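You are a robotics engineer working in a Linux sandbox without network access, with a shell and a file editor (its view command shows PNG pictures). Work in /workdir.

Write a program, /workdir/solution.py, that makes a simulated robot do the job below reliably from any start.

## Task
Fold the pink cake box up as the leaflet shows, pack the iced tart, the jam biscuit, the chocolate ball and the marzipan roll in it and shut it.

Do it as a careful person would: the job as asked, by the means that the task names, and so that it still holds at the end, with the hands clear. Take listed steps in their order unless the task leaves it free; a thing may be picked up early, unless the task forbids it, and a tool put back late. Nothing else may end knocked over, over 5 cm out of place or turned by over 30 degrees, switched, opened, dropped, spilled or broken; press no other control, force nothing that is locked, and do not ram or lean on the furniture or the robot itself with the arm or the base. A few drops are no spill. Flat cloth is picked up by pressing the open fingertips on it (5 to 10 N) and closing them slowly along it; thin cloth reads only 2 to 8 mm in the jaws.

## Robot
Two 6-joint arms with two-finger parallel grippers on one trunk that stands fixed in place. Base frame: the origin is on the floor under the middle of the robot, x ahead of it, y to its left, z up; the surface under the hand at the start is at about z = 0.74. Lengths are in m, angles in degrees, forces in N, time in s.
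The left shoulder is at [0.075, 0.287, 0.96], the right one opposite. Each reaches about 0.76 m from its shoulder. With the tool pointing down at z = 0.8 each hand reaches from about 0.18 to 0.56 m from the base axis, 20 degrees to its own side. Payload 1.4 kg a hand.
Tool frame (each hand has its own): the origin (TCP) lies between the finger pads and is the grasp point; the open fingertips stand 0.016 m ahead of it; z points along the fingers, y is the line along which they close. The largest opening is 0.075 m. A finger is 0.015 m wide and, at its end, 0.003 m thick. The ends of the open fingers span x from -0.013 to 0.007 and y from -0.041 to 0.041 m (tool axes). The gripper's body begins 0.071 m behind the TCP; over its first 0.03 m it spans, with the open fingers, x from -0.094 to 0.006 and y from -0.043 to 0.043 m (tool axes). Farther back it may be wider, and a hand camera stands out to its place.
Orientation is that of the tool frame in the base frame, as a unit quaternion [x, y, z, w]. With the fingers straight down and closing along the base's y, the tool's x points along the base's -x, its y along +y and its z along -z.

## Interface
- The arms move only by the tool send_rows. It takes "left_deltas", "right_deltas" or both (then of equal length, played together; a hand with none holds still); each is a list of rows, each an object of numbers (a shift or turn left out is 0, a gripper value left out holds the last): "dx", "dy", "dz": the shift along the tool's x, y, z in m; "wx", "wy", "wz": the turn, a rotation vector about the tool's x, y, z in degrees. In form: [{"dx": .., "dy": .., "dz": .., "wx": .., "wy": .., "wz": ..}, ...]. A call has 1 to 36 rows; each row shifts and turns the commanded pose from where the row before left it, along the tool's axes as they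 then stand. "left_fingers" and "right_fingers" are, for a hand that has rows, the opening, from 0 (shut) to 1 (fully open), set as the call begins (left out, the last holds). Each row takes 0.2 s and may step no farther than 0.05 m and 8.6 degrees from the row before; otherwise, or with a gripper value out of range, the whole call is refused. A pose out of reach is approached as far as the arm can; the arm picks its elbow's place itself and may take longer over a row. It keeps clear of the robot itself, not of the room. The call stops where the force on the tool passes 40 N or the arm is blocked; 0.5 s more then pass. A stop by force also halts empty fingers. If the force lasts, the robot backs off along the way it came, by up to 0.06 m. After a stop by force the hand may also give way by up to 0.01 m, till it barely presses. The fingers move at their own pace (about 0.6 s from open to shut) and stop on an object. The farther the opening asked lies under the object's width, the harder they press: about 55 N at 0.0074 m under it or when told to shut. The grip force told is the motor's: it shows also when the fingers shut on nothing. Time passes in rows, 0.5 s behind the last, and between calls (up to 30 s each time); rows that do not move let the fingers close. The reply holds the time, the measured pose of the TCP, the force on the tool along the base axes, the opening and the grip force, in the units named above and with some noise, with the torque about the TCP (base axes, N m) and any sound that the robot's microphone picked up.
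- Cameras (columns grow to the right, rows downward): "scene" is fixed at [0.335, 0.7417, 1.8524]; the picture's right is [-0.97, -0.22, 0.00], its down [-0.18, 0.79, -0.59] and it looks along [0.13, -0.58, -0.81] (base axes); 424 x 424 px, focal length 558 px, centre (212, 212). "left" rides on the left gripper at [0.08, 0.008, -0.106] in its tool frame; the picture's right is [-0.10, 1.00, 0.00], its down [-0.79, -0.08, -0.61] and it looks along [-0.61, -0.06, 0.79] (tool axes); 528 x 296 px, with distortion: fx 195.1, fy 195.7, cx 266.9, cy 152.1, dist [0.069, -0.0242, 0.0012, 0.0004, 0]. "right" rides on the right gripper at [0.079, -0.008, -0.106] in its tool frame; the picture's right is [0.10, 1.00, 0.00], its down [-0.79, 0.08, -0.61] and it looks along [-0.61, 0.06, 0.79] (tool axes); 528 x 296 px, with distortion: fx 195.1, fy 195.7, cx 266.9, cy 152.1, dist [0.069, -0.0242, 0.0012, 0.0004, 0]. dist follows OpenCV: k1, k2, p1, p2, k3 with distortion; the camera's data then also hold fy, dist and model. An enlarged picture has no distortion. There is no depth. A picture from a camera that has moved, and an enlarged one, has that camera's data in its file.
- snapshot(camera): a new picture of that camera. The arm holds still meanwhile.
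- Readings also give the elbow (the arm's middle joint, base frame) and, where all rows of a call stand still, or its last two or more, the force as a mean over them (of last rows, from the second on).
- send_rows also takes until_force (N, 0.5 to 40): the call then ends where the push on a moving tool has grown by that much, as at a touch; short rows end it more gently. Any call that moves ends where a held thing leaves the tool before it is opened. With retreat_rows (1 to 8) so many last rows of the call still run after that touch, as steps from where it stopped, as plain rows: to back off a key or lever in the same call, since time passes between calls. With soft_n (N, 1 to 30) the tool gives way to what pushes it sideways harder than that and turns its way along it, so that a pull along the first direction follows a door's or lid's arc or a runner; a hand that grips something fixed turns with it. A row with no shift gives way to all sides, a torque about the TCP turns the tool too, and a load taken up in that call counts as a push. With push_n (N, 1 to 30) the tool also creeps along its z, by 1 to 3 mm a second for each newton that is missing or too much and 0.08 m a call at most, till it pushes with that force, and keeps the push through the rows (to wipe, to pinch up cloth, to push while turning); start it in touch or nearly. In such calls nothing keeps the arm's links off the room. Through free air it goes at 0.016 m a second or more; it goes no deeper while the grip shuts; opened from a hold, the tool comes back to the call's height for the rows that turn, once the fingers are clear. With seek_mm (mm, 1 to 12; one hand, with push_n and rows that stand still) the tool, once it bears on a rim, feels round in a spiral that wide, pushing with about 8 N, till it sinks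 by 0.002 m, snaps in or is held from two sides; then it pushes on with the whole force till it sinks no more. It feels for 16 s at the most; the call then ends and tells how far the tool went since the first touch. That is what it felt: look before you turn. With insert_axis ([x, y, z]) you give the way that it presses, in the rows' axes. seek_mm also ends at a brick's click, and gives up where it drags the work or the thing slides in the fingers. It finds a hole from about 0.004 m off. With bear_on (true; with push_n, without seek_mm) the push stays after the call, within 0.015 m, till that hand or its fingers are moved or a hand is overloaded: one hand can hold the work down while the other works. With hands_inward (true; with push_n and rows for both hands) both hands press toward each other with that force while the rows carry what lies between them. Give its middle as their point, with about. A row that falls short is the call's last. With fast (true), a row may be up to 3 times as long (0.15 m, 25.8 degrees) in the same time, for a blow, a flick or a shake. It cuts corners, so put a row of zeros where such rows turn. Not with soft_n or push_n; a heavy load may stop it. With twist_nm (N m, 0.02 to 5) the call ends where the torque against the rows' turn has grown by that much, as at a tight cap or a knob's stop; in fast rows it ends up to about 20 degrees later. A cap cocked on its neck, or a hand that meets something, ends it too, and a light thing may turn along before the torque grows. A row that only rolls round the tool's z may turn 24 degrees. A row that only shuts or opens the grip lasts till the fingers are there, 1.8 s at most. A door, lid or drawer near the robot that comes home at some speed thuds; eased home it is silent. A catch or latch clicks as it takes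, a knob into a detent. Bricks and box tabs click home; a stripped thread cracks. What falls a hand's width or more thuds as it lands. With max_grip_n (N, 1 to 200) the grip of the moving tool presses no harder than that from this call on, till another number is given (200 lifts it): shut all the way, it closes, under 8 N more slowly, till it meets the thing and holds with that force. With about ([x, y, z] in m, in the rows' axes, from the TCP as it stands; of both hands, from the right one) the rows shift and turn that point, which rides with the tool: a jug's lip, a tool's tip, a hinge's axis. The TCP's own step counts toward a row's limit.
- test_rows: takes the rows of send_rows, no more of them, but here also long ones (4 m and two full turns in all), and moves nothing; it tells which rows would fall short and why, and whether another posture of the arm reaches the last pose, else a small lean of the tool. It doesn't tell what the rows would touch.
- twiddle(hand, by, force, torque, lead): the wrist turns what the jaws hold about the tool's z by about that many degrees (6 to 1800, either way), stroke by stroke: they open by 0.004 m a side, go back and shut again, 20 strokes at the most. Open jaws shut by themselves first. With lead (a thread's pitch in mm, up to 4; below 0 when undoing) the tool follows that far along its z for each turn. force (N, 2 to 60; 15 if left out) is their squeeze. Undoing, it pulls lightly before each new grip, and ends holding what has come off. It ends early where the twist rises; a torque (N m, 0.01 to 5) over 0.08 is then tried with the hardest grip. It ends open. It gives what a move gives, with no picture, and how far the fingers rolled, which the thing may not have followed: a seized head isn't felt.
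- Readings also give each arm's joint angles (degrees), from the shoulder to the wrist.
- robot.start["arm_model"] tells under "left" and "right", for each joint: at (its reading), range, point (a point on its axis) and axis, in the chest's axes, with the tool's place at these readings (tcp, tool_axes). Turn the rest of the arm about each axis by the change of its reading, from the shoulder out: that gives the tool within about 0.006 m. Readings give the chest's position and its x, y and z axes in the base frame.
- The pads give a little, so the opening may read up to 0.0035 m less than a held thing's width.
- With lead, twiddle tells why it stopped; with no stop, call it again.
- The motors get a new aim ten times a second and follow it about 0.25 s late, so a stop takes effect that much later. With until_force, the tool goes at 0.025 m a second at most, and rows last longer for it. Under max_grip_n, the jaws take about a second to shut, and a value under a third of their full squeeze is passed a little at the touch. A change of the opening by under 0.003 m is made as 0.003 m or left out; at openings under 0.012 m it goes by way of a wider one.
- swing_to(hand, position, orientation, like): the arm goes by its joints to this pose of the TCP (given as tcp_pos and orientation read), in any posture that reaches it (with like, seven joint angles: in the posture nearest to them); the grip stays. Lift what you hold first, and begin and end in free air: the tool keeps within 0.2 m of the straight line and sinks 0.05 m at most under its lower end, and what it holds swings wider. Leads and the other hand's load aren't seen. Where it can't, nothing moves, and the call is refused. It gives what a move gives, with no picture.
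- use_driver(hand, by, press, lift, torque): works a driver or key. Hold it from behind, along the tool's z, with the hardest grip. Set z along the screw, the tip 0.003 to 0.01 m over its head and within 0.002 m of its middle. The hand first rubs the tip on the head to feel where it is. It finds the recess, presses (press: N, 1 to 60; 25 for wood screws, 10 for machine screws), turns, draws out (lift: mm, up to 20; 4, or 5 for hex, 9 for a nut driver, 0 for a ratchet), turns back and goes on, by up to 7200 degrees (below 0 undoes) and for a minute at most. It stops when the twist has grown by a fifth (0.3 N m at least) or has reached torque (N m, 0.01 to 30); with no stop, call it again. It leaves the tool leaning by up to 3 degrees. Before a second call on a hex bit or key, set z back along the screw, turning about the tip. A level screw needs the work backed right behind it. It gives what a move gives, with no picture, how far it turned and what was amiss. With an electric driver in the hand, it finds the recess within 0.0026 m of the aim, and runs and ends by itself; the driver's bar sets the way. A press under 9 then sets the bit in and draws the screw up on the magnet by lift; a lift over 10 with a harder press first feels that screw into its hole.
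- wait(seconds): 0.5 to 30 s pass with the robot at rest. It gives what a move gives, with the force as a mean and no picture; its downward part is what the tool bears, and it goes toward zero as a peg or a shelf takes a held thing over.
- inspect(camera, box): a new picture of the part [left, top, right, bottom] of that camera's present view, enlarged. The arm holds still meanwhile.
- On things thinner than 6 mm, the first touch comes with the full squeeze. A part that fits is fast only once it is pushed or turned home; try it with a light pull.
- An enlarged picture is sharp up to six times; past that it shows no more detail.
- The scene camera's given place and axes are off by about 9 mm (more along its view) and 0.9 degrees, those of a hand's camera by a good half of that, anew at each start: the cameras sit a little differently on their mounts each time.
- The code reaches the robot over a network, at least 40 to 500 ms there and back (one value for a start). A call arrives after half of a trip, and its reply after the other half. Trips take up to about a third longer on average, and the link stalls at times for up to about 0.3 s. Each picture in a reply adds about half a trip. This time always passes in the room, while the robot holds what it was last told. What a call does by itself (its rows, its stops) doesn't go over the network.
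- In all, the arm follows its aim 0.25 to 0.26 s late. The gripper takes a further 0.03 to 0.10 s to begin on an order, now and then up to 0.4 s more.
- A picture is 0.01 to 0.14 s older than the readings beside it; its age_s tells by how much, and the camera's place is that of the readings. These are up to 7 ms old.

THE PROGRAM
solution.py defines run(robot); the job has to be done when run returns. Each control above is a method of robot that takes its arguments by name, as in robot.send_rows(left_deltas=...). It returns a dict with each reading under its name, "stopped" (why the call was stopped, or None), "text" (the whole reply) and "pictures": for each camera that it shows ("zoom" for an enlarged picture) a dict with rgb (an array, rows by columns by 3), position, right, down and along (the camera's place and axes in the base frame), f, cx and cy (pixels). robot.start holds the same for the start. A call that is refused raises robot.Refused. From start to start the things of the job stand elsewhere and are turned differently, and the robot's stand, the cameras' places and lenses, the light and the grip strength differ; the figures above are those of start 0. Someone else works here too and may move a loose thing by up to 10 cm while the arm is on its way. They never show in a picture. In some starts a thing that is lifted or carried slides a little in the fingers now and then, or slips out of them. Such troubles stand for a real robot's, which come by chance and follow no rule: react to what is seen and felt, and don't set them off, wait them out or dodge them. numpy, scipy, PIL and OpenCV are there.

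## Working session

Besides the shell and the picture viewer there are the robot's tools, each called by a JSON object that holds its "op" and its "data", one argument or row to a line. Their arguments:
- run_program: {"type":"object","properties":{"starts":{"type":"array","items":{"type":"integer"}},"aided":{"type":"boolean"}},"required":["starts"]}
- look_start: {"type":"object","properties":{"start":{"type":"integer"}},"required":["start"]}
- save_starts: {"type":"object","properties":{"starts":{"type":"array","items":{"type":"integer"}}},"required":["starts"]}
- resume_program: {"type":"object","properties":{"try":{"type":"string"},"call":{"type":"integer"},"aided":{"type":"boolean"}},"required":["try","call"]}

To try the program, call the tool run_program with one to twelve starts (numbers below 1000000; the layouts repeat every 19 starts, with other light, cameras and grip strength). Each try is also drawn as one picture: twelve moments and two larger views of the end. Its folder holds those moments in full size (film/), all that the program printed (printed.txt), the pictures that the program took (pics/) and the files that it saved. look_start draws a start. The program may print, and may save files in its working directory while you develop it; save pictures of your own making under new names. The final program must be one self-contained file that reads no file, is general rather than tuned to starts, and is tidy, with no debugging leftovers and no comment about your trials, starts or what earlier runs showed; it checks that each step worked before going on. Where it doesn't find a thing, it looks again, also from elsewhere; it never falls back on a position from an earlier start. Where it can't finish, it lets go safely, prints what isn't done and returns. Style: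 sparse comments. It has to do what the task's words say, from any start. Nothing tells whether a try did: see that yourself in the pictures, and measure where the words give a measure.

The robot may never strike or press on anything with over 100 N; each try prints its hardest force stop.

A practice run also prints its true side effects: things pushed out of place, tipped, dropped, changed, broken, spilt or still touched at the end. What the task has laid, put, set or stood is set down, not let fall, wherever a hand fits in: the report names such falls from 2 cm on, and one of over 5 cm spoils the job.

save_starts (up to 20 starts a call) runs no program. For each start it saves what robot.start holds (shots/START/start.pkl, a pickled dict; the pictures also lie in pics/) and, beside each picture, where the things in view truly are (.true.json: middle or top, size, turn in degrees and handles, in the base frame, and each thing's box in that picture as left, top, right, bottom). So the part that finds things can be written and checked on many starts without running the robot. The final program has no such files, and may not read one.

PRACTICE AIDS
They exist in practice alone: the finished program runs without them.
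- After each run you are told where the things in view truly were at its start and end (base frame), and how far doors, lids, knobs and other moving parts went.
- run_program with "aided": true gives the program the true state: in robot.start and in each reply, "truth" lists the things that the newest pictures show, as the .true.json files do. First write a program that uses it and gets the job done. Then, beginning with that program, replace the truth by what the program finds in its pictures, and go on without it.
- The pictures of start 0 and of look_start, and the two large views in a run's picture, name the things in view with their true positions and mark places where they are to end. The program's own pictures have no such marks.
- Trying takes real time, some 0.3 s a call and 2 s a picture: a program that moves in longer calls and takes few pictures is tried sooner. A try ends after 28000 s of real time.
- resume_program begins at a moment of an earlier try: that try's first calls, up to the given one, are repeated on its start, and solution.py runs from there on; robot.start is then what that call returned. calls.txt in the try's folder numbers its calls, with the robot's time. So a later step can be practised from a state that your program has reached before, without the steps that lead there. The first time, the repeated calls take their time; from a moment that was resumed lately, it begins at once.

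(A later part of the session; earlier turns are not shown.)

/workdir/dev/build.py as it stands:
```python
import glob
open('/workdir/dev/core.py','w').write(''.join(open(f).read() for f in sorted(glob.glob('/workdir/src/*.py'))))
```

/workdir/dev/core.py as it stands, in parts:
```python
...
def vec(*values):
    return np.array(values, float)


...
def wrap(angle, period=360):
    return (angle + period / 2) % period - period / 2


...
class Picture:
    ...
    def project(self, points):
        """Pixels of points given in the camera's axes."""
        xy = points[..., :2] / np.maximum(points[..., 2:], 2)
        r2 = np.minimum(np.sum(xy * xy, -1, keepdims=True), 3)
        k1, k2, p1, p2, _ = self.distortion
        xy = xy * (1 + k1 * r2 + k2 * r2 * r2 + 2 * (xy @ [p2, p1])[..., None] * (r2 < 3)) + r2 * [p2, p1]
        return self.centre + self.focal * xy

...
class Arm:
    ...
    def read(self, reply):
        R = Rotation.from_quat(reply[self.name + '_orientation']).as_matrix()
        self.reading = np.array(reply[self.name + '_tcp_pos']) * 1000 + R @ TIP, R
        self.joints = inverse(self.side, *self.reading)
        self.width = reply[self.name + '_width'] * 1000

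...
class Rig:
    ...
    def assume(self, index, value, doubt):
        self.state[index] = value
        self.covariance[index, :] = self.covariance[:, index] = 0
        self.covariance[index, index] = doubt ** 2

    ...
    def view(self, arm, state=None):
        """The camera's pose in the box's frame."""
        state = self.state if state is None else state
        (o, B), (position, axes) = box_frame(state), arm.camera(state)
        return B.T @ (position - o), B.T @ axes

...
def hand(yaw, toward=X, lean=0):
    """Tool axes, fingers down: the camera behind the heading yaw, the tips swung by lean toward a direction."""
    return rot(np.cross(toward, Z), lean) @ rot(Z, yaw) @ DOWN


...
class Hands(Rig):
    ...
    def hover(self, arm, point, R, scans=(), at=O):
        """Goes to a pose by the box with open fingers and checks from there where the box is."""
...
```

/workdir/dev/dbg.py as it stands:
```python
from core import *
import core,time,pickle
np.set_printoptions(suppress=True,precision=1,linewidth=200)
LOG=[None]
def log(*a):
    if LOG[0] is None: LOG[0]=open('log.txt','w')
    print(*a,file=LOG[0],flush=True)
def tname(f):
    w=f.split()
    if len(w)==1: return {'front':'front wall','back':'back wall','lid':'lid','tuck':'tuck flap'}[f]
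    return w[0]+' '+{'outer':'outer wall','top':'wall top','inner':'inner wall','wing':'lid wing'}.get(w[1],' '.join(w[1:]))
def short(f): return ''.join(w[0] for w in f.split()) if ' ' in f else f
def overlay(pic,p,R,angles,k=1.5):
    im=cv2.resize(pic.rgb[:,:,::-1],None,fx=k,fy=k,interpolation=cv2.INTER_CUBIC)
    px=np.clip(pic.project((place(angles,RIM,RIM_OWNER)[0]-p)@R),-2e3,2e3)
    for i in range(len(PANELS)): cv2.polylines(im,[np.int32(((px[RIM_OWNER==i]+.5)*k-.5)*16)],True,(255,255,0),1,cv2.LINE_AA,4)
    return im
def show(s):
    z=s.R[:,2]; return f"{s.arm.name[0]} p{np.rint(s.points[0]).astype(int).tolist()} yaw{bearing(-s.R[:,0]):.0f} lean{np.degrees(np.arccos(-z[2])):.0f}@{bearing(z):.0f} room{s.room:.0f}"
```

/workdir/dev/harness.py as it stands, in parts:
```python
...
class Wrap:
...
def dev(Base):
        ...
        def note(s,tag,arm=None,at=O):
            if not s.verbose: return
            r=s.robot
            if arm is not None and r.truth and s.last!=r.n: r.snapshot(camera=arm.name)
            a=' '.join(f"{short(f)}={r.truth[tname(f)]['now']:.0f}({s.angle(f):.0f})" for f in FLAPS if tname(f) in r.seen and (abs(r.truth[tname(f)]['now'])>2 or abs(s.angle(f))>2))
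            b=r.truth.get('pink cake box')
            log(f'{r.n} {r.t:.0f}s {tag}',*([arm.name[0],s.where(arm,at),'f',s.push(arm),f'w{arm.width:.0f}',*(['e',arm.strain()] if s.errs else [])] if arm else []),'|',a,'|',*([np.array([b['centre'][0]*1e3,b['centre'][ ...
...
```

```bash
cd /workdir && cat src/d_hands.py src/e_fold.py
```

```text
# ---------------------------------------------------------------- moves; poses are in the box's frame unless named otherwise

FREE_NEAR, FREE_FAR, FREE_RIGHT = 178, 640, 32


def hand(yaw, toward=X, lean=0):
    """Tool axes, fingers down: the camera behind the heading yaw, the tips swung by lean toward a direction."""
    return rot(np.cross(toward, Z), lean) @ rot(Z, yaw) @ DOWN


def pad(R, direction, opening=75):
    """The tool's point at the end of the finger pad that lies toward a direction."""
    return np.sign(R[:, 1] @ direction) * opening / 2 * Y


def lower_corner(R):
    return np.clip(-60 * R[2, 0], -5, 5) * X


def astride(inward, camera_side, skew=0):
    """Tool axes, on the flat blank, with a pad on each face of the card and the fingers pointing inward."""
    return rot(Z, skew) @ np.c_[camera_side, np.cross(inward, camera_side), inward]


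def family(flap):
    return [flap] + [name for child, panel in PANELS.items() if panel[0] == flap for name in family(child)]


class Hands(Rig):
    def note(self, *a):
        pass

    def rim(self):
        return place(self.state[ANGLES], RIM, RIM_OWNER)[0]

    def held(self, panel, point, R, shape=None):
        """The pose of a hand that holds a panel at a point of the flat blank."""
        o, F = panel_frames(self.angles(shape or {}))[panel]
        return o + F @ point, F @ R

    def go(self, arm, *poses, force=O, at=O, **options):
        return self.move(arm, *[self.aim(arm, *pose, force, at) for pose in poses], **options)

    def travel(self, arm, goal, opening):
        height = max(self.rim()[:, 2].max(), 40) + 30
        return self.move(arm, *self.transit(arm, goal, height), opening=opening, step=40, swing=8.2)

    def park(self, arm):
        self.travel(arm, (vec(300, 460 if arm is self.left else -300, 950), DOWN), None)

    def hover(self, arm, point, R, scans=(), at=O):
        """Goes to a pose by the box with open fingers and checks from there where the box is."""
        for _ in range(3):
            self.travel(arm, self.aim(arm, point, R, at=at), 75)
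            if not self.look(arm, scans):
                raise Failure('the box is lost from sight')
            if np.linalg.norm(self.where(arm, at) - point) < 15:
                return
        raise Failure(f'the {arm.name} hand does not get to the box')

    def pin(self, arm, spot, R, force=12):
        """Holds the card down with the shut fingers."""
        at = lower_corner(R)
        self.hover(arm, spot - 95 * R[:, 2], R, at=at)
        self.go(arm, (spot - 85 * R[:, 2], R), at=at, opening=0, pause=1)
        self.go(arm, (spot - 13 * R[:, 2], R), at=at, step=20)
        touch, pressed = (self.aim(arm, spot + CARD * Z, R, -f * Z, at)[0] for f in (0, force))
        force *= min(1, 132 / np.linalg.norm(pressed - touch))
        self.go(arm, (spot + CARD * Z, R), at=at, step=5)
        self.move(arm, *[self.aim(arm, spot + CARD * Z, R, -f * force * Z, at) for f in (0.33, 0.67, 1)], step=12)

    def withdraw(self, arm, distance=85, opening=None):
        """Lets off any push and draws the hand back along its fingers."""
        tip, R = self.pose(arm)
        back = within_reach(arm.side, *self.aim_world(arm, tip - distance * R[:, 2], R))
        self.move(arm, self.aim_world(arm, tip, R), back, opening=opening)

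    def in_free_area(self, x, y, yaw):
        """The nearest pose at which the box keeps off the robot, the tray and the leaflet."""
        reach = self.rim() @ rot(Z, yaw).T
        x = max(min(x, self.far - reach[:, 0].max()), FREE_NEAR - reach[:, 0].min())
        return vec(x, max(y, FREE_RIGHT - reach[:, 1].min()), yaw)

    def carry(self, arm, pose, goal, force=O):
        """Takes the box along to a pose (x, y, yaw) with a hand that holds it."""
        start, path = self.state[BOX].copy(), []
        for share in np.linspace(0, 1, 2 + int(abs(goal[2] - start[2]) / 12)):
            self.state[BOX] = self.in_free_area(*(start + share * (goal - start)))
            path.append(self.aim(arm, *pose, force))
        self.move(arm, *path, step=14, swing=5, pause=1)
        self.loosen(5, 3)

    def drag(self, goal, force=6):
        """Slides the flat blank's middle to a place (x, y)."""
        arm, R = self.left, hand(-self.state[2])
        self.pin(arm, O, R, force)
        spot, shift = self.where(arm) * [1, 1, 0] + CARD * Z, np.r_[goal - self.state[:2], 0]
        self.state[:2] = goal
        self.go(arm, (spot, R), force=force * (0.5 * box_frame(self.state)[1].T @ unit(shift) - Z), step=12, pause=1)
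        self.withdraw(arm)
        self.loosen(10, 5)
# ---------------------------------------------------------------- folding

class Folder(Hands):
    def pinch(self, arm, flap, edge, outward, camera_side, tilt, press=20, squeeze=16):
        """Bends a flat flap up: one finger stands on the panel behind it, the other takes its edge along."""
        axis, level = np.cross(outward, Z), hand(bearing(-camera_side))
        R = rot(axis, -1.2) @ level
        middle = lambda height: (self.on(flap, edge) * [1, 1, 0] - 33 * outward + height * Z, R)
        self.hover(arm, *middle(55), [(flap, 0, 50)])
        self.go(arm, middle(10), step=15)
        self.look(arm)
        self.move(arm, *[self.aim(arm, *middle(CARD / 2), -f * Z) for f in (0, press)], step=5)
        self.move(arm, opening=54, max_grip_n=squeeze)
        at = pad(R, -outward, arm.width + 2)
        anchor, R = self.where(arm, at) * [1, 1, 0] + CARD * Z, rot(axis, tilt) @ level
        self.go(arm, (anchor, R), force=-press * Z, at=at, swing=8)
        self.note('tilted', arm, at)
        self.go(arm, (anchor + 2 * Z, R), at=at, opening=75, max_grip_n=200)
        self.go(arm, (anchor + 40 * Z, rot(axis, tilt / 2) @ level), at=at)
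        self.loosen(4, 2)
        self.expect(flap, 20, 12)
        self.look(arm, [(flap, 0, 70)])
        self.note('rest', arm, at)

    def scoop(self, arm, flap, edge, A, opening=44):
        """Slides a finger under a flap that stands off the table and grips it; returns the point held."""
        angle = np.clip(self.angle(flap) + 25, 50, 90)
        R = self.held(flap, edge, A, {flap: angle})[1]
        axis = PANELS[flap][2]
        outward = np.cross(Z, axis)
        at = pad(R, np.cross(axis, -self.on(flap, edge + outward, {flap: angle}) + self.on(flap, edge, {flap: angle})), opening)
        at = at + lower_corner(R)
        self.hover(arm, self.on(flap, edge) + 15 * outward + 35 * Z, R, at=at)
        overlap = min(22, (self.on(flap, edge)[2] - 2) / -R[2, 2])
        under = self.on(flap, edge) + overlap * R[:, 2]
        press = 2.5 * (under[2] < 4)
        self.go(arm, (under + 16 * outward + 10 * Z, R), at=at, opening=opening, step=15)
        self.move(arm, self.aim(arm, under + 16 * outward, R, -press * Z, at),
                  self.aim(arm, under - 3 * outward, R, -press * (Z + outward), at), step=5)
        self.note('under', arm, at)
        point = edge + overlap * A[:, 2]
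        self.go(arm, self.held(flap, point, A, {flap: angle}), opening=0, step=12, pause=1)
        self.expect(flap, angle, 5)
        self.loosen(4, 2)
        self.note(f'gripped {overlap:.0f} {arm.width:.2f}', arm)
        return point

    def shift_box(self, goal):
        """Carries the box by its front wall to a pose (x, y, yaw)."""
        arm, grip = self.left, self.held('front', vec(-90, 0, 0), astride(X, Y), {'front': 90})
        self.hover(arm, grip[0] + 50 * Z, grip[1])
        self.go(arm, grip, step=15)
        self.move(arm, opening=0)
        self.carry(arm, (grip[0] + 2 * Z, grip[1]), goal)
        self.go(arm, grip, force=-2 * Z)
        self.move(arm, opening=75)
        self.hover(arm, grip[0] + 70 * Z, grip[1])

    def sweep_ear(self, arm, ear, top, push=1.5):
        """Takes an ear round with the shut fingers until it's bent well past the right angle."""
        side, end = arm.side, 1 if 'back' in ear else -1
        start = min(self.angle(ear), 90) - 8

        def pose(angle):
            lean, toward = (np.interp(angle, [0, 120], [50, 32]), 70) if end > 0 else (27, 90)
            return self.on(ear, vec(82.5 * end, 130.5 * side, -11), {ear: angle}), hand(-68 * side, heading(-toward * side), lean)

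        def inward(angle):
            return unit(self.on(ear, Z, {ear: angle}) - self.on(ear, O, {ear: angle}))

        tip, R = pose(start)
        self.hover(arm, tip - 55 * R[:, 2], R)
        self.go(arm, (tip - 45 * R[:, 2], R), opening=0, pause=1)
        self.go(arm, (tip, R), step=12)
        self.note('behind', arm)
        self.move(arm, *[self.aim(arm, *pose(a), push * min(a / 90, 1) * inward(a)) for a in np.linspace(start + 10, top, 14)], step=10)
        self.note('swept', arm)
        self.wait(6)
        self.note('held', arm)
        self.go(arm, *map(pose, np.linspace(top, 80, 5)))
        tip, R = pose(80)
        self.go(arm, (tip + 60 * Z, R))
        self.move(arm, opening=75)
        self.expect(ear, 85, 15)
        self.look(arm, [(ear, -20, 130)])
        self.note('rest', arm)

    def fold_front(self):
        arm, edge, A = self.left, vec(-110.5, 30, 0), astride(X, Y)
        for k in range(3):
            self.pinch(arm, 'front', edge, -X, Y, 32)
            if self.angle('front') > 15:
                break
        point = self.scoop(arm, 'front', edge, A)
        at = lambda angle: self.held('front', point, A, {'front': angle})
        self.go(arm, *map(at, (60, 70, 80, 90)), force=-8 * Z, step=10)
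        self.expect('front', 90, 3)
        self.carry(arm, (self.where(arm) + 3 * Z, at(90)[1]), vec(400, 170, 76))
        self.go(arm, *map(at, range(90, 146, 5)), force=-10 * Z, step=10)
        self.wait(8)
        self.go(arm, *map(at, range(140, 89, -10)), force=-4 * Z)
        self.move(arm, opening=75)
        self.withdraw(arm)
        self.expect('front', 86, 8)
        self.look(arm, [('front', 40, 120)])
        self.note('front done', arm)

    def lift_edge(self, arm, push=8):
        """Raises a side flap's free edge by pushing a pad against it and drawing it up."""
        side, name = arm.side, arm.name
        inward = -side * Y

        def aim(y, z, force=O, tilt=2):
            R = rot(X, -tilt * side) @ hand(0, X, tilt / 2)
            return self.aim(arm, vec(0, y * side, z), R, force, pad(R, side * Y))

        R = rot(X, -8 * side) @ hand(0)
        at = pad(R, side * Y)
        self.hover(arm, vec(0, 205 * side, 70), R, at=at)
        self.move(arm, aim(203, 14), step=15)
        self.look(arm)
        self.move(arm, aim(202, 0, -8 * Z), aim(197, 0, push * inward - 8 * Z), aim(197, 0, push * inward - 3 * Z), step=4)
        self.move(arm, aim(197, 5, push * inward + Z), step=2)
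        self.move(arm, aim(193, 18, 3.5 * inward + Z), aim(177, 37, 2.5 * inward + Z, 6), aim(150, 50, 2 * inward + Z, 12), step=5)
        self.note('lifted', arm, at)
        self.wait(2)
        self.move(arm, aim(190, 50, O, 12), aim(215, 70, O, 12))
        for part, angle, doubt in (('outer', 1, 1.5), ('top', 33, 10), ('inner', 6, 4)):
            self.expect(f'{name} {part}', angle, doubt)
        self.look(arm, [(name + ' top', -5, 70)])
        self.note('rest', arm, at)

    def raise_side(self, arm):
        """Takes the outer wall up with a pad under the inner one and holds it till its crease has set."""
        side, name = arm.side, arm.name
        R = rot(X, -35 * side) @ hand(0, X, 10)
        at = pad(R, side * Y, 56)
        aim = lambda y, z, force=O: self.aim(arm, vec(0, y * side, z), R, force, at)

        def arc(angle, force=1.5):
            y, z, _ = vec(91, 0, 0) + 69 * heading(angle)
            return aim(y, z, force * rot(X, side * angle) @ Z)

        _, y, z = np.abs(self.on(name + ' inner', vec(0, 197.2 * side, 0)))
        low = max(z - 26, 4)
        y -= 0.7 * (z - low)
        self.move(arm, aim(y + 32, low + 25), aim(y + 16, low), opening=56, step=12)
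        self.note('before', arm, at)
        self.move(arm, aim(y, low), *map(arc, (16, 30)), step=5)
        self.note('under', arm, at)
        self.move(arm, *map(arc, (45, 60, 75, 88, 97)), step=7)
        self.note('up', arm, at)
        self.wait(6)
        self.move(arm, arc(75, 0), arc(50, 0), aim(175, 60), aim(205, 80))
        for part, angle, doubt in (('outer', 47, 6), ('top', 31, 5), ('inner', 7, 3)):
            self.expect(f'{name} {part}', angle, doubt)
        self.look(arm)
        self.note('rest', arm, at)

    def hold_ear(self, arm, lean=35):
        """Grips the folded back ear and sets it down on the floor, which stands the back wall upright."""
        ear, A = arm.name + ' back ear', None
        final = vec(26, 88 * arm.side, 24), hand(0, X, lean)

        def pose(back):
            Q = rot(-Y, back - 90)
            return HALF_DEPTH * X + Q @ (final[0] - HALF_DEPTH * X), Q @ final[1]

        tip, R = pose(min(self.angle('back'), 85))
        self.hover(arm, tip - 55 * R[:, 2], R)
        self.go(arm, (tip - 45 * R[:, 2], R), opening=34, pause=1)
        self.go(arm, (tip, R), step=12)
        self.move(arm, opening=0)
        self.note('ear gripped', arm)
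        self.move(arm, self.aim(arm, *pose(82), -3 * Z), self.aim(arm, *pose(91), -8 * Z), step=5, pause=1)
        self.expect('back', 90, 2)
        self.note('ear down', arm)

    def roll_side(self, arm, lean=15):
        """Takes the flap over the ears with one finger while the other backs the outer wall."""
        side = arm.side

        def fork(y, z, tilt, opening=48):
            R = rot(X, -side * tilt) @ hand(0, X, lean)
            return vec(-5, side * y, z) - R @ pad(R, -side * Y, opening), R

        around = lambda angle, radius=39: vec(94, 52) + radius * heading(angle)[:2]
        self.go(arm, fork(170, 100, 30), fork(160, 72, 30), opening=48)
        self.note('behind', arm)
        self.go(arm, fork(138, 74, 30), fork(110, 86, 35), fork(*around(115), 40), step=8)
        self.note('115', arm)
        self.go(arm, fork(*around(135), 42), fork(*around(155), 34), fork(*around(180), 22), step=5)
        self.note('180', arm)
        for angle, opening, tilt in ((200, 44, 14), (220, 37, 10), (240, 25, 6)):
            self.go(arm, fork(*around(angle, 37), tilt, opening), force=-2 * Z, opening=opening, step=5, max_grip_n=30, pause=1)
            self.note(f'fork {angle}', arm)
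```

```bash
cd /workdir && cat dev/harness.py dev/dry.py; cat solution.py; cat lg.sh; cat runs/032_start0/solution.py
```

```text
from dbg import *
import traceback,os
class Wrap:
    def __init__(s,robot): s._r=robot; s.start=robot.start; s.Refused=robot.Refused; s.n=0; s.truth={}; s.seen=[]; s.t=0; s.eat(robot.start)
    def eat(s,r):
        if 'truth' in r:
            s.seen=[t['name'].replace('pink cake box ','') for t in r['truth']]
            for n,t in zip(s.seen,r['truth']): s.truth[n]=t
        s.t=r.get('t',s.t); return r
    def __getattr__(s,k):
        f=getattr(s._r,k)
        def g(**kw):
            s.n+=1; r=s.eat(f(**kw))
            if k not in('snapshot','inspect'):
                ex=[l[:210] for l in r['text'].split('\n') if not l.startswith(('left_','right_','t:','chest','left joints','right joints','stops so','stopped: None','stopped: no'))]
                if ex: log('  #',s.n,ex)
            return r
        return g
def dev(Base):
    class Dev(Base):
        verbose=True
        def note(s,tag,arm=None,at=O):
            if not s.verbose: return
            r=s.robot
            if arm is not None and r.truth and s.last!=r.n: r.snapshot(camera=arm.name)
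            a=' '.join(f"{short(f)}={r.truth[tname(f)]['now']:.0f}({s.angle(f):.0f})" for f in FLAPS if tname(f) in r.seen and (abs(r.truth[tname(f)]['now'])>2 or abs(s.angle(f))>2))
            b=r.truth.get('pink cake box')
            log(f'{r.n} {r.t:.0f}s {tag}',*([arm.name[0],s.where(arm,at),'f',s.push(arm),f'w{arm.width:.0f}',*(['e',arm.strain()] if s.errs else [])] if arm else []),'|',a,'|',*([np.array([b['centre'][0]*1e3,b['centre'][1]*1e3,wrap(b['yaw']+90)]).astype(int),f"tilt{b['tilt']}"*(b['tilt']>0)] if b else []),np.rint(s.state[BOX]).astype(int))
        last=-1; errs=False
        def look(s,arm,*a,**k):
            p0=s.where(arm); ok=Base.look(s,arm,*a,**k); s.last=s.robot.n; d=np.linalg.norm(s.where(arm)-p0)
            if not ok or d>6 or s.quality[0]<50: log(f'  look#{s.robot.n} {arm.name[0]} ok={ok} shift {d:.1f} q',s.quality[0],np.round(s.quality[1:],2).tolist())
            os.makedirs('ov',exist_ok=True); cv2.imwrite(f'ov/{s.robot.n:03d}.jpg',overlay(s.pic,*s.view(arm),s.state[ANGLES]))
            return ok
        def choose_pair(s,*a):
            w,p=Base.choose_pair(s,*a); log('  pair',show(w),'|',show(p),np.rint(s.note_pair)); return w,p
        def snapshot(s,arm):
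            s.pic=Base.snapshot(s,arm); return s.pic
        def ck(s,name):
            d={k:v for k,v in s.__dict__.items() if k not in('robot','pic')}
            pickle.dump((d,s.robot.n,s.robot.truth),open(f'ck_{name}.pkl','wb')); log(f'== ck {name} call {s.robot.n} t {s.robot.t}')
        def film(s,size=450,p=None):
            c=s.scene0; d=(box_frame(s.state)[0]+[0,0,50] if p is None else p)-c.position; u,v=c.project(d@c.axes); r=c.focal[0]*size/2/(d@c.axes[:,2])
            u,v=np.clip([u,v],r,424-r); z=s.robot.inspect(camera='scene',box=[float(x) for x in(u-r,v-r,u+r,v+r)])['pictures']['zoom']
            os.makedirs('ov',exist_ok=True); cv2.imwrite(f'ov/{s.robot.n:03d}z.jpg',z['rgb'][:,:,::-1])
        def zoom(s,arm,at=O,r=45):
            p,A=arm.camera_mount(s.state); u,v=s.pic0.project((at-p)@A)
            u,v=np.clip(u,r,528-r),np.clip(v,r,296-r); z=s.robot.inspect(camera=arm.name,box=[float(x) for x in(u-r,v-r,u+r,v+r)])['pictures']['zoom']
            os.makedirs('ov',exist_ok=True); cv2.imwrite(f'ov/{s.robot.n:03d}h.jpg',z['rgb'][:,:,::-1])
        pic0=Picture(pickle.load(open('/workdir/shots/0/start.pkl','rb'))['pictures']['left'])
    def make(robot,ck=None):
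        w=Wrap(robot)
        if ck is None:
            g=Dev(w); g.scene0=Picture(robot.start['pictures']['scene']); return g
        g=Dev.__new__(Dev); d,w.n,w.truth=pickle.load(open(ck,'rb')); g.__dict__.update(d); g.robot=w
        for a in g.arms:
            if not hasattr(a,'sent'): a.sent=a.command; a.sag=np.zeros(6); a.drag=np.zeros(6)
        return g
    return make
def guard(f):
    def run(robot):
        try: f(robot)
        except Exception: log(traceback.format_exc()[-700:])
    return run
from design import *
class Dry(Folder):
    "perfect robot; reports margins between notes"
    def __init__(s,x,y,yaw,**k):
        Folder.__init__(s,Fake()); s.state[:3]=x,y,yaw; s.far=640; s.reset(); s.out=[]; s.skip=[]
        for f in FLAPS:
            if short(f) in k: s.expect(f,k[short(f)],1)
    def reset(s): s.m=dict(j=(99,''),q3=0,body=99,gap=199,card=(99,''))
    def jm(s,arm,q):
        m=np.minimum(q-JOINT_RANGE[:,0],JOINT_RANGE[:,1]-q); s.m['j']=min(s.m['j'],(round(m.min()),f'{arm.name[0]}J{m.argmin()+1}'))
    def aim_world(s,arm,point,R,force=O,at=O):
        q=inverse(arm.side,point-R@at,R); s.jm(arm,q); e=np.linalg.norm(forward(arm.side,q)[0]-point+R@at)
        if e>1: s.m['j']=min(s.m['j'],(-18-round(e),arm.name[0]+'R'))
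        if np.any(force):
            t=jacobian(arm.side,q).T@np.r_[force,np.cross(R@at,force)]; s.jm(arm,q+np.degrees(t/JOINT_STIFFNESS))
        return point-R@at,R
    def run(s,paths,step=25,swing=7.5,openings=None,pause=0,**o):
        for arm,w in (openings or {}).items(): arm.width=max(w,1)
        for arm,path in paths.items():
            other=s.right if arm is s.left else s.left; ob=arm_balls(other.side,other.joints)[None]
            o_,B=box_frame(s.state); P=np.r_[RIM,FACE]; Ow=np.r_[RIM_OWNER,FACE_OWNER]
            pts=place(s.state[ANGLES],P,Ow)[0]; names=np.array([short(n) for n in PANELS])[Ow]
            keep=(pts[:,2]>4)&~np.isin(names,s.skip); pts=pts[keep]@B.T+o_; names=names[keep]
            for a,b in zip([arm.command]+path,path):
                for _,(tip,R) in rows_between(a,b,15,8):
                    q=inverse(arm.side,tip,R); s.jm(arm,q); s.m['q3']=max(s.m['q3'],round(q[2])); bl=arm_balls(arm.side,q)
                    s.m['body']=min(s.m['body'],round(np.min(bl[3:,0]-BALL_RADII[3:]-np.where(bl[3:,2]-BALL_RADII[3:]<905,168,125))))
                    s.m['gap']=min(s.m['gap'],round(gap(bl[None],ob)))
                    if len(pts):
                        d=np.minimum(hand_distance((pts-tip)@R,arm.width),(cdist(pts,bl[:8])-BALL_RADII[:8]).min(1)); s.m['card']=min(s.m['card'],(round(d.min()),str(names[d.argmin()])))
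                    s.m['card']=min(s.m['card'],(round(card(np.zeros((0,3)),tip-TABLE*Z,R,0)),'table'))
            if path: arm.command=arm.reading=path[-1]; arm.joints=inverse(arm.side,*arm.command)
        return True
    def wait(s,t): pass
    def pose(s,arm): return arm.command
    def look(s,*a,**k): return True
    def note(s,tag,*a):
        m=s.m; s.out.append((tag,m)); s.reset()
    def report(s,each=True):
        f=lambda m:f"{m['j'][1]}:{m['j'][0]} q3:{m['q3']} b{m['body']} gap{m['gap']} {m['card'][1]}:{m['card'][0]}"
        if each: r=' | '.join(f'{t}: {f(m)}' for t,m in s.out)
        else:
            ms=[m for _,m in s.out]; r=f({k:(max if k=='q3' else min)(m[k] for m in ms) for k in ms[0]})
        s.out=[]; return r
import sys; sys.path.insert(0,'/workdir/dev')
from harness import *
@guard
def run(robot):
    g=dev(Folder)(robot,'/workdir/runs/041_start0/ck_held.pkl'); L,R=g.left,g.right
    g.loosen(5,3); g.move(R,opening=75); g.look(R)
    g.roll_side(R); g.ck('240'); arm=R
    P=lambda z,v=87:(vec(-5,-v,z),hand(0,X,15))
    g.go(arm,P(6,85),force=-4*Z,opening=18,step=4,pause=1); g.note('down',arm)
    for f in(6,15,30):
        g.move(arm,opening=0 if f==6 else 1+f/10,max_grip_n=f,pause=3); g.note(f'sq{f}',arm)
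    g.move(arm,opening=0,max_grip_n=200,pause=2); g.note('sq55',arm)
    g.go(arm,P(4),force=-14*Z,step=5,pause=2); g.note('press',arm)
    g.move(arm,opening=0,max_grip_n=6,pause=5); g.note('ease',arm)
    g.go(arm,P(6),step=5); g.move(arm,opening=13,max_grip_n=200); g.note('13',arm)
    g.move(arm,opening=25); g.note('25',arm)
#!/bin/bash
# last N run logs
for d in $(ls /workdir/runs | tail -${1:-1}); do echo "=== $d"; cat /workdir/runs/$d/log.txt | cut -c1-${2:-260}; done
import sys; sys.path.insert(0,'/workdir/dev')
from harness import *
@guard
def run(robot):
    g=dev(Folder)(robot,'/workdir/runs/028_start0/ck_pin.pkl'); L,R=g.left,g.right
    A=astride(-Y,-X,-20)
    P=g.scoop(L,'left wing',vec(166,125.5,0),A)
    H=lambda b,l:g.held('left wing',P,A,{'back':b,'lid':l,'left wing':65})
    lid=lambda b:np.interp(b,[0,25,50,90,120,144],[0,-30,-55,-70,-76,-80])
    g.move(L,*[g.aim(L,*H(b,lid(b)),rot(Y,-b)@Z*5) for b in np.linspace(0,72,8)],step=8); g.note('half',L)
    g.move(L,*[g.aim(L,*H(b,lid(b)),rot(Y,-b)@Z*6) for b in np.linspace(81,144,8)],step=8); g.note('over',L)
    g.wait(12); g.note('held',L)
    g.go(L,*[H(90+54*s,-42-38*s) for s in(0.75,0.5,0.25,0)],step=10); g.note('back',L)
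    tip,Rr=H(90,-42)
    g.move(L,opening=50); g.go(L,(tip-40*Rr[:,2],Rr)); g.move(L,opening=75)
    g.expect('back',87,8); g.expect('lid',-45,12); g.expect('left wing',28,10); g.loosen(5,3)
    for e in('left back ear','right back ear'): g.expect(e,-5,8)
    g.look(L); g.note('done',L)
    g.withdraw(R); g.park(R); g.shift_box(vec(355,230,2)); g.note('moved',L); g.ck('posed'); g.park(L)
    g.pin(R,vec(10,-50,0),hand(-30,heading(30),30)); g.note('pin',R); g.ck('pin')
    g.sweep_ear(L,'left front ear',150); g.sweep_ear(L,'left back ear',150); g.film(); g.ck('ears')
```

```bash
cd /workdir && ./lg.sh 2 | sed 's/([-0-9]*)//g'; ls runs/043_start0 runs/043_start0/film runs/042_start0/ov 2>/dev/null; ls tmp | head -80; cat dev/dbg.py; cat dev/design.py | head -60
```

```text
=== 042_start0
238 401s behind r [  -7.7 -184.4   59.3] f [ 0.2  0.5 -0.7] w48 e [ 0.2  0.5 -0.8 -0.1  0.1  0.2] | front=81 back=88 lfe=86 lbe=95 lw=35 ro=42 rt=31 ri=8 rbe=88 | [359 235  -1]  [356 229   3]
240 404s 115 r [ -3.5 -98.3  72.2] f [ 0.3  1.3 -1.2] w48 e [ 0.4  0.1  0.1 -0.5  0.2  0.1] | back=88 lfe=86 lbe=95 lw=35 ro=72 rt=39 ri=10 rfe=86 rbe=88 | [359 235  -1]  [356 229   3]
242 407s 180 r [ -0.4 -72.4  51.7] f [ 0.3  0.2 -2.1] w48 e [0.3 0.5 0.4 0.6 0.7 0.1] | back=88 lfe=86 lbe=95 lw=35 ro=82 rt=72 ri=18 rfe=88 rbe=89 | [359 235  -1]  [356 229   3]
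244 408s fork 200 r [  0.9 -70.2  49.2] f [ 0.6 -0.2 -3.3] w44 e [0.3 1.1 0.6 1.2 1.4 0.3] | back=88 lfe=86 lbe=95 lw=35 ro=83 rt=77 ri=21 rfe=95 rbe=89 | [359 235  -1]  [356 229   3]
246 410s fork 220 r [  0.7 -66.7  47.2] f [ 1.1  0.1 -5.1] w37 e [-0.1  1.3  1.7  0.8  1.7 -0.1] | back=88 lfe=86 lbe=95 lw=35 ro=88 rt=71 ri=31 rfe=102 rbe=89 | [359 235  -1]  [356 229   3]
248 412s fork 240 r [  2.2 -77.2  31.3] f [ 0.6 -0.1 -3.3] w25 e [0.3 0.3 1.8 0.3 1.  0.2] | back=88 lfe=86 lbe=95 lw=35 ro=89 rt=90 ri=62 rfe=89 rbe=89 | [359 235  -1]  [356 229   3]
250 413s fork 260 r [  2.  -78.4  27.4] f [ 0.6 -1.  -2.8] w13 e [ 0.2  0.3  1.8  1.1  1.6 -0.1] | back=88 lfe=86 lbe=95 lw=35 ro=89 rt=93 ri=72 rfe=89 rbe=90 | [360 234  -1]  [356 229   3]
252 415s fork 266 r [  1.5 -78.7  27.1] f [ 0.5 -1.2 -2.5] w12 e [-0.   0.3  1.7  1.4  1.4 -0.5] | back=88 lfe=86 lbe=95 lw=35 ro=89 rt=91 ri=76 rfe=89 rbe=90 | [360 234  -1]  [356 229   3]
254 416s hard r [  1.7 -78.8  27.4] f [ 0.6 -1.5 -2.4] w11 e [ 0.1  0.5  1.3  1.7  1.8 -0.5] | back=88 lfe=86 lbe=95 lw=35 ro=89 rt=87 ri=81 rfe=89 rbe=90 | [360 234  -1]  [356 229   3]
258 420s low r [  1.4 -79.9  18.3] f [ 0.4  0.3 -3.3] w6 e [ 0.1  0.1  2.3 -0.5  0.1 -0.7] | back=88 lfe=86 lbe=94 ro=90 rt=72 ri=108 rfe=90 rbe=90 | [360 233  -1]  [356 229   3]
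262 423s rolled r [-19.7 -84.8  92.5] f [ 0.8  0.7 -1.6] w40 e [ 0.3 -1.1  2.4 -1.5  0.3  0. ] | back=88 lfe=86 lbe=94 ro=51 rt=51 ri=57 rfe=85 rbe=88 | [360 233  -1]  [356 229   3]
== ck rolled call 263 t 423.2
=== 043_start0
  look#237 r ok=True shift 11.6 q 94 [0.02, 0.02]
239 402s behind r [  -5.4 -183.7   58.6] f [ 0.2  0.3 -0.7] w48 e [ 0.4  0.  -0.4  0.1  0.4  0.4] | front=81 back=88 lfe=86 lbe=95 lw=35 ro=42 rt=31 ri=8 rfe=85 | [359 235  -1]  [352 233   0]
241 406s 115 r [ -2.9 -99.1  71.9] f [ 0.3  1.4 -1.5] w48 e [ 0.5  0.1 -0.2 -0.1  0.3  0.4] | back=88 lfe=86 lbe=95 lw=35 ro=74 rt=40 ri=10 rfe=86 rbe=88 | [359 235  -1]  [352 233   0]
243 408s 180 r [ -0.5 -73.3  51.7] f [ 0.9  0.9 -3. ] w48 e [ 0.5  0.3  1.  -0.2  1.3  0.4] | front=81 back=88 lfe=86 lbe=95 lw=35 ro=86 rt=70 ri=18 rfe=89 rbe=89 | [359 235  -1]  [352 233   0]
245 410s fork 200 r [ -0.4 -73.5  42.9] f [ 0.5 -0.2 -4.1] w44 e [0.4 1.2 1.1 1.5 1.4 0.1] | back=88 lfe=86 lbe=95 lw=35 ro=86 rt=66 ri=43 rfe=91 rbe=89 | [359 235  -1]  [352 233   0]
247 412s fork 220 r [ -0.6 -79.8  26.5] f [-0.  -0.4 -2.2] w36 e [0.3 0.4 1.2 1.1 0.6 0. ] | back=88 lfe=86 lbe=95 lw=35 ro=88 rt=75 ri=70 rfe=89 rbe=89 | [359 235  -1]  [352 233   0]
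249 414s fork 240 r [ -1.2 -84.3  19.2] f [ 0.2 -0.4 -2.2] w24 e [0.3 0.3 1.3 0.8 0.7 0.2] | back=88 lfe=86 lbe=95 lw=35 ro=89 rt=87 ri=80 rfe=89 rbe=90 | [359 235  -1]  [352 233   0]
== ck 240 call 249 t 414.3
251 417s down r [ -2.2 -79.3   4.7] f [ 0.6 -0.5 -4.3] w20 e [ 0.3  0.2  2.9  0.2  1.  -0.1] | front=84 back=88 lfe=86 lbe=94 ro=89 rt=86 ri=82 rfe=89 rbe=90 | [360 234  -1]  [352 233   0]
253 419s sq6 r [ -1.8 -81.1   5.1] f [ 0.5 -0.1 -4.6] w10 e [ 0.3  0.2  3.1 -0.2  0.7 -0.1] | front=84 back=88 lfe=86 lbe=95 ro=89 rt=75 ri=101 rfe=90 rbe=90 | [359 234  -1]  [352 233   0]
255 421s sq15 r [ -2.5 -82.8   5.1] f [ 0.4  0.  -4.5] w6 e [ 0.3  0.4  2.6 -0.2  0.5 -0.1] | front=84 back=88 lfe=86 lbe=95 ro=90 rt=73 ri=108 rfe=90 rbe=90 | [359 234  -1]  [352 233   0]
257 423s sq30 r [ -2.5 -82.8   5.1] f [ 0.4  0.  -4.5] w6 e [ 0.3  0.4  2.6 -0.2  0.5 -0.1] | front=84 back=88 lfe=86 lbe=95 ro=90 rt=73 ri=108 rfe=90 rbe=90 | [359 234  -1]  [352 233   0]
259 425s sq55 r [ -2.5 -82.8   5.1] f [ 0.4  0.  -4.5] w5 e [ 0.3  0.4  2.6 -0.3  0.5  0.1] | front=84 back=88 lfe=86 lbe=95 ro=90 rt=73 ri=108 rfe=90 rbe=90 | [359 234  -1]  [352 233   0]
261 428s press r [ -2.8 -84.6   2.9] f [  0.1  -0.3 -13.9] w5 e [0.3 4.5 3.6 1.2 0.4 0.4] | front=84 back=88 lfe=86 lbe=95 ro=90 rt=73 ri=108 rfe=90 rbe=90 | [359 234  -1]  [352 233   0]
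263 430s ease r [ -3.  -84.6   2.8] f [  0.2  -0.1 -14.3] w6 e [0.2 4.1 4.3 0.6 0.3 0.2] | front=84 back=88 lfe=86 lbe=95 ro=90 rt=74 ri=106 rfe=90 rbe=90 | [359 234  -1]  [352 233   0]
266 436s 13 r [ -2.2 -83.1   5.9] f [ 0.2 -0.6 -0. ] w13 e [ 0.3 -0.4  0.8  0.5  0.7  0.2] | front=84 back=88 lfe=86 lbe=95 ro=90 rt=72 ri=104 rfe=90 rbe=90 | [359 234  -2]  [352 233   0]
268 438s 25 r [ -2.2 -83.    5.9] f [ 0.1 -0.6  0.1] w25 e [ 0.2 -0.4  0.6  0.6  0.6  0.2] | front=84 back=88 lfe=86 lbe=95 ro=89 rt=71 ri=98 rfe=89 rbe=90 | [359 234  -2]  [352 233   0]
runs/042_start0/ov:
236.jpg
259h.jpg
263z.jpg

runs/043_start0:
calls.txt
ck_240.pkl
film
film.png
log.txt
ov
pics
printed.txt
solution.py

runs/043_start0/film:
00_399s.png
01_399s.png
02_399s.png
03_421s.png
04_421s.png
05_421s.png
06_421s.png
07_421s.png
08_421s.png
09_438s.png
10_438s.png
11_438s.png
a.png
b.png
blank.png
c.png
cal.pkl
m.jpg
from core import *
import core,time,pickle
np.set_printoptions(suppress=True,precision=1,linewidth=200)
LOG=[None]
def log(*a):
    if LOG[0] is None: LOG[0]=open('log.txt','w')
    print(*a,file=LOG[0],flush=True)
def tname(f):
    w=f.split()
    if len(w)==1: return {'front':'front wall','back':'back wall','lid':'lid','tuck':'tuck flap'}[f]
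    return w[0]+' '+{'outer':'outer wall','top':'wall top','inner':'inner wall','wing':'lid wing'}.get(w[1],' '.join(w[1:]))
def short(f): return ''.join(w[0] for w in f.split()) if ' ' in f else f
def overlay(pic,p,R,angles,k=1.5):
    im=cv2.resize(pic.rgb[:,:,::-1],None,fx=k,fy=k,interpolation=cv2.INTER_CUBIC)
    px=np.clip(pic.project((place(angles,RIM,RIM_OWNER)[0]-p)@R),-2e3,2e3)
    for i in range(len(PANELS)): cv2.polylines(im,[np.int32(((px[RIM_OWNER==i]+.5)*k-.5)*16)],True,(255,255,0),1,cv2.LINE_AA,4)
    return im
def show(s):
    z=s.R[:,2]; return f"{s.arm.name[0]} p{np.rint(s.points[0]).astype(int).tolist()} yaw{bearing(-s.R[:,0]):.0f} lean{np.degrees(np.arccos(-z[2])):.0f}@{bearing(z):.0f} room{s.room:.0f}"
from dbg import *
import json
from itertools import product
from scipy.spatial.distance import cdist
class Fake:
    start=pickle.load(open('/workdir/shots/0/start.pkl','rb'))
def rig(x=375,y=235,yaw=30,**k):
    g=Job(Fake()) if 'Job' in globals() else Folder(Fake()); g.state[:3]=x,y,yaw; g.far=640
    for f in FLAPS:
        if short(f) in k: g.expect(f,k[short(f)],1)
    return g
def cloud(g,shapes=({},),without=()):
    P=np.r_[RIM,FACE]; Ow=np.r_[RIM_OWNER,FACE_OWNER]
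    keep=~np.isin(Ow,[list(PANELS).index(n) for n in without])
    p=np.vstack([place(g.angles(s),P[keep],Ow[keep])[0] for s in shapes]); return p[p[:,2]>4]
BODY=np.array([[x,y,-63] for x in(7,-94) for y in(-43,43)],float)
def card(pts,tip,R,w):
    "clearance of the hand to card points and of its body to the table"
    low=min((tip+BODY@R.T)[:,2].min(),(tip+R@[80,0,-130])[2]-30)
    return min(np.min(hand_distance((pts-tip)@R,w),initial=99),low)
def arm_room(g,arm,poses):
    "(joint margin deg, body margin mm, balls)"
    jm,bm,B=99,99,[]
    for tip,R in poses:
        q=inverse(arm.side,*g.to_world(tip,R)); jm=min(jm,joint_margin(q),150-q[2]); b=arm_balls(arm.side,q); B.append(b)
        bm=min(bm,np.min(b[3:,0]-BALL_RADII[3:]-np.where(b[3:,2]-BALL_RADII[3:]<905,168,125)))
    return jm,bm,np.array(B)
def gap(A,B):
    return (cdist(A.reshape(-1,3),B.reshape(-1,3))-np.add.outer(np.tile(BALL_RADII,len(A)),np.tile(BALL_RADII,len(B)))).min()
def pins(spots,pts,need=4):
    out=[]
    for sp in spots:
        for yaw,(lean,to) in product(range(-180,180,30),[(0,0),*product((10,20,30,40),range(-180,180,30))]):
            R=hand(yaw,heading(to),lean); tip=sp-R@lower_corner(R); c=card(pts,tip+1.5*Z,R,0)
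            if c>=need: out.append((sp,yaw,to,lean,c,[(tip,R),(tip+70*Z,R)]))
    return out
def best_pins(g,arm,cands,balls,n=3):
    res=[]
    for sp,yaw,to,lean,c,poses in cands:
        q=inverse(arm.side,*g.to_world(*poses[0]))
        if joint_margin(q)<4: continue
        jm,bm,B=arm_room(g,arm,poses)
        if jm<4 or bm<5: continue
        d=gap(B[:1],balls)
        res.append((min(3*jm,bm,3*c,d-10,40)-lean/5,sp[:2].tolist(),yaw,to,lean,f'c{c:.0f} j{jm:.0f} b{bm:.0f} gap{d:.0f}'))
    return sorted(res,key=lambda r:-r[0])[:n]
def robust(g,arm,poses,d=9,a=4):
    "worst margins over box pose errors: (joint margin, which joint, max q3, body)"
    p0=g.state[:3].copy(); w=(99,0); q3=0; bm=99
    for e in product((-d,d),(-d,d),(-a,a)):
        g.state[:3]=p0+e
        for tip,R in poses:
            q=inverse(arm.side,*g.to_world(tip,R)); m=np.minimum(q-JOINT_RANGE[:,0],JOINT_RANGE[:,1]-q)
            w=min(w,(round(m.min()),int(m.argmin())+1)); q3=max(q3,q[2])
        bm=min(bm,arm_room(g,arm,poses)[1])
    g.state[:3]=p0
    return f'J{w[1]}:{w[0]} q3:{q3:.0f} b{bm:.0f}'
```

View /workdir/start0/pics/000_scene.png

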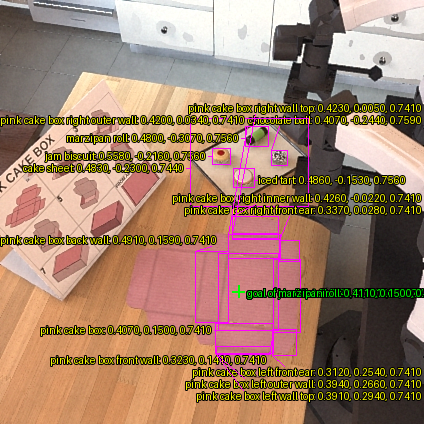

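```bash
cd /workdir && python3 - <<'E'
import re
p='dev/harness.py'; s=open(p).read()
s=s.replace("        pic0=Picture(", '''        def peek(s,arm,point,r=30,flat=None):
            p,A=s.view(arm); u,v=s.pic0.project((point-p)@A)
            u,v=np.clip(u,r,528-r),np.clip(v,r,296-r); z=s.robot.inspect(camera=arm.name,box=[float(x) for x in(u-r,v-r,u+r,v+r)])['pictures']['zoom']
            os.makedirs('ov',exist_ok=True); cv2.imwrite(f'ov/{s.robot.n:03d}p.jpg',z['rgb'][:,:,::-1])
            if flat:
                zp=Picture(z); wide=s.pic; A2=A@(wide.axes.T@zp.axes); k=12
                gu,gv=np.meshgrid(np.arange(-flat*k,flat*k)/k,np.arange(-15*k,15*k)/k)
                P=np.stack([point[0]+gu,point[1]-gv,0*gu+point[2]],-1); px=zp.project((P-p)@A2).astype(np.float32)
                im=cv2.remap(z['rgb'][:,:,::-1],px[...,0],px[...,1],cv2.INTER_LINEAR)
                for m in range(-14,15,2): cv2.line(im,(0,(15-m)*k),(10+10*(m%10==0),(15-m)*k),(255,0,0))
                for m in range(-flat,flat,2): cv2.line(im,((flat+m)*k,0),((flat+m)*k,10+10*(m%10==0)),(255,0,0))
                cv2.imwrite(f'ov/{s.robot.n:03d}f.jpg',im)
        pic0=Picture(''',1)
open(p,'w').write(s)
E
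python3 dev/build.py
cat > solution.py <<'E'
import sys; sys.path.insert(0,'/workdir/dev')
from harness import *
@guard
def run(robot):
    g=dev(Folder)(robot); L,R=g.left,g.right; g.far=640
    b=g.robot.truth['pink cake box']
    for i,v in enumerate((b['centre'][0]*1e3,b['centre'][1]*1e3,wrap(b['yaw']+90))): g.assume(i,v,(3,3,1)[i])
    g.hover(L,vec(0,130,70),hand(0)); g.hover(L,vec(20,130,25),hand(0)); g.note('a',L)
    g.peek(L,vec(-30,90,1.5),44,30); g.peek(L,vec(30,90,1.5),44,30)
    g.peek(L,vec(-30,196,1.5),44,30)
E
```

```text
(no output)
```

{"op": "run_program", "data": {
  "starts": [0],
  "aided": true
}}

```text
start 0: the program ran to its end; ended at 6 s after 7 calls; force stops 0; side effects: none; picture: runs/044_start0/film.png
truly, at the start (base frame, m): pink cake box middle [0.407, 0.15, 0.741], turned -84.0 degrees; iced tart middle [0.486, -0.153, 0.756], turned -41.0 degrees; pink cake box inside top [0.411, 0.15, 0.742], turned -84.0 degrees; jam biscuit middle [0.558, -0.216, 0.756], turned -41.0 degrees; chocolate ball middle [0.407, -0.244, 0.759], turned -41.0 degrees; marzipan roll middle [0.48, -0.307, 0.756], turned -35.0 degrees; cake sheet middle [0.483, -0.23, 0.744], turned -41.0 degrees; pink cake box front wall middle [0.323, 0.141, 0.741], turned to 0.0 degrees (shut 90.0, open 0.0); pink cake box right front ear middle [0.337, 0.028, 0.741], turned to -0.0 degrees (shut 90.0, open 0.0); pink cake box left front ear middle [0.312, 0.254, 0.741], turned to -0.0 degrees (shut 90.0, open 0.0); pink cake box right inner wall middle [0.426, -0.022, 0.741], turned to 0.0 degrees (shut 90.0, open 0.0); pink cake box right outer wall middle [0.42, 0.034, 0.741], turned to -0.0 degrees (shut 90.0, open 0.0); pink cake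 box right wall top middle [0.423, 0.005, 0.741], turned to 0.0 degrees (shut 90.0, open 0.0); pink cake box left outer wall middle [0.394, 0.266, 0.741], turned to -0.0 degrees (shut 90.0, open 0.0); pink cake box left wall top middle [0.391, 0.294, 0.741], turned to 0.0 degrees (shut 90.0, open 0.0); pink cake box back wall middle [0.491, 0.159, 0.741], turned to -0.0 degrees (shut 90.0, open 0.0)
truly, at the end (base frame, m): pink cake box middle [0.407, 0.15, 0.741], turned -84.0 degrees; iced tart middle [0.486, -0.153, 0.756], turned -41.0 degrees; pink cake box inside top [0.411, 0.15, 0.742], turned -84.0 degrees; jam biscuit middle [0.558, -0.216, 0.756], turned -41.0 degrees; chocolate ball middle [0.407, -0.244, 0.759], turned -41.0 degrees; marzipan roll middle [0.48, -0.307, 0.756], turned -35.0 degrees; pink cake box left outer wall middle [0.394, 0.266, 0.741], turned to -0.0 degrees (shut 90.0, open 0.0); pink cake box left wall top middle [0.391, 0.294, 0.741], turned to 0.0 degrees (shut 90.0, open 0.0); pink cake box left inner wall middle [0.388, 0.322, 0.741], turned to 0.0 degrees (shut 90.0, open 0.0); pink cake box left back ear middle [0.477, 0.272, 0.741], turned to 0.0 degrees (shut 90.0, open 0.0); pink cake box left front ear middle [0.312, 0.254, 0.741], turned to -0.0 degrees (shut 90.0, open 0.0); pink cake box back wall middle [0.491, 0.159, 0.741], turned to -0.0 degrees (shut 90.0, open 0.0); pink cake box left lid wing middle [0.565, 0.269, 0.741], turned to 0.0 degrees (shut 90.0, open 0.0); pink cake box front wall middle [0.323, 0.141, 0.741], turned to 0.0 degrees (shut 90.0, open 0.0); pink cake box lid middle [0.574, 0.168, 0.741], turned to 0.0 degrees (shut 90.0, open 0.0); pink cake box right outer wall middle [0.42, 0.034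, 0.741], turned to -0.0 degrees (shut 90.0, open 0.0)
truly, parts that move: pink cake box front wall turns from 90 (shut) to 0 (open) degrees: 0 at the start, 0 to 0 on the way, 0 at the end; pink cake box right front ear turns from 90 (shut) to 0 (open) degrees: -0 at the start, -0 to -0 on the way, -0 at the end; pink cake box left front ear turns from 90 (shut) to 0 (open) degrees: -0 at the start, -0 to -0 on the way, -0 at the end; pink cake box right inner wall turns from 90 (shut) to 0 (open) degrees: 0 at the start, 0 to 0 on the way, 0 at the end; pink cake box right outer wall turns from 90 (shut) to 0 (open) degrees: -0 at the start, -0 to -0 on the way, -0 at the end; pink cake box right wall top turns from 90 (shut) to 0 (open) degrees: 0 at the start, 0 to 0 on the way, 0 at the end; pink cake box left outer wall turns from 90 (shut) to 0 (open) degrees: -0 at the start, -0 to -0 on the way, -0 at the end; pink cake box left wall top turns from 90 (shut) to 0 (open) degrees: 0 at the start, 0 to 0 on the way, 0 at the end
```

```bash
cd /workdir && ./lg.sh 1; ls runs/044_start0/ov; python3 - <<'E'
import cv2,glob,numpy as np
f=sorted(glob.glob('/workdir/runs/044_start0/ov/*f.jpg')); p=sorted(glob.glob('/workdir/runs/044_start0/ov/*p.jpg'))
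rows=[np.hstack([cv2.imread(a),cv2.resize(cv2.imread(b),(360,360))]) for a,b in zip(f,p)]
cv2.imwrite('/workdir/tmp/m.jpg',np.vstack(rows))
E
```

```text
=== 044_start0
4 4s a l [ 18.4 129.7  26.8] f [-0. -0.  0.] w75 |  | [407 150   6]  [406 150   6]
002.jpg
004.jpg
005f.jpg
005p.jpg
006f.jpg
006p.jpg
007f.jpg
007p.jpg
```

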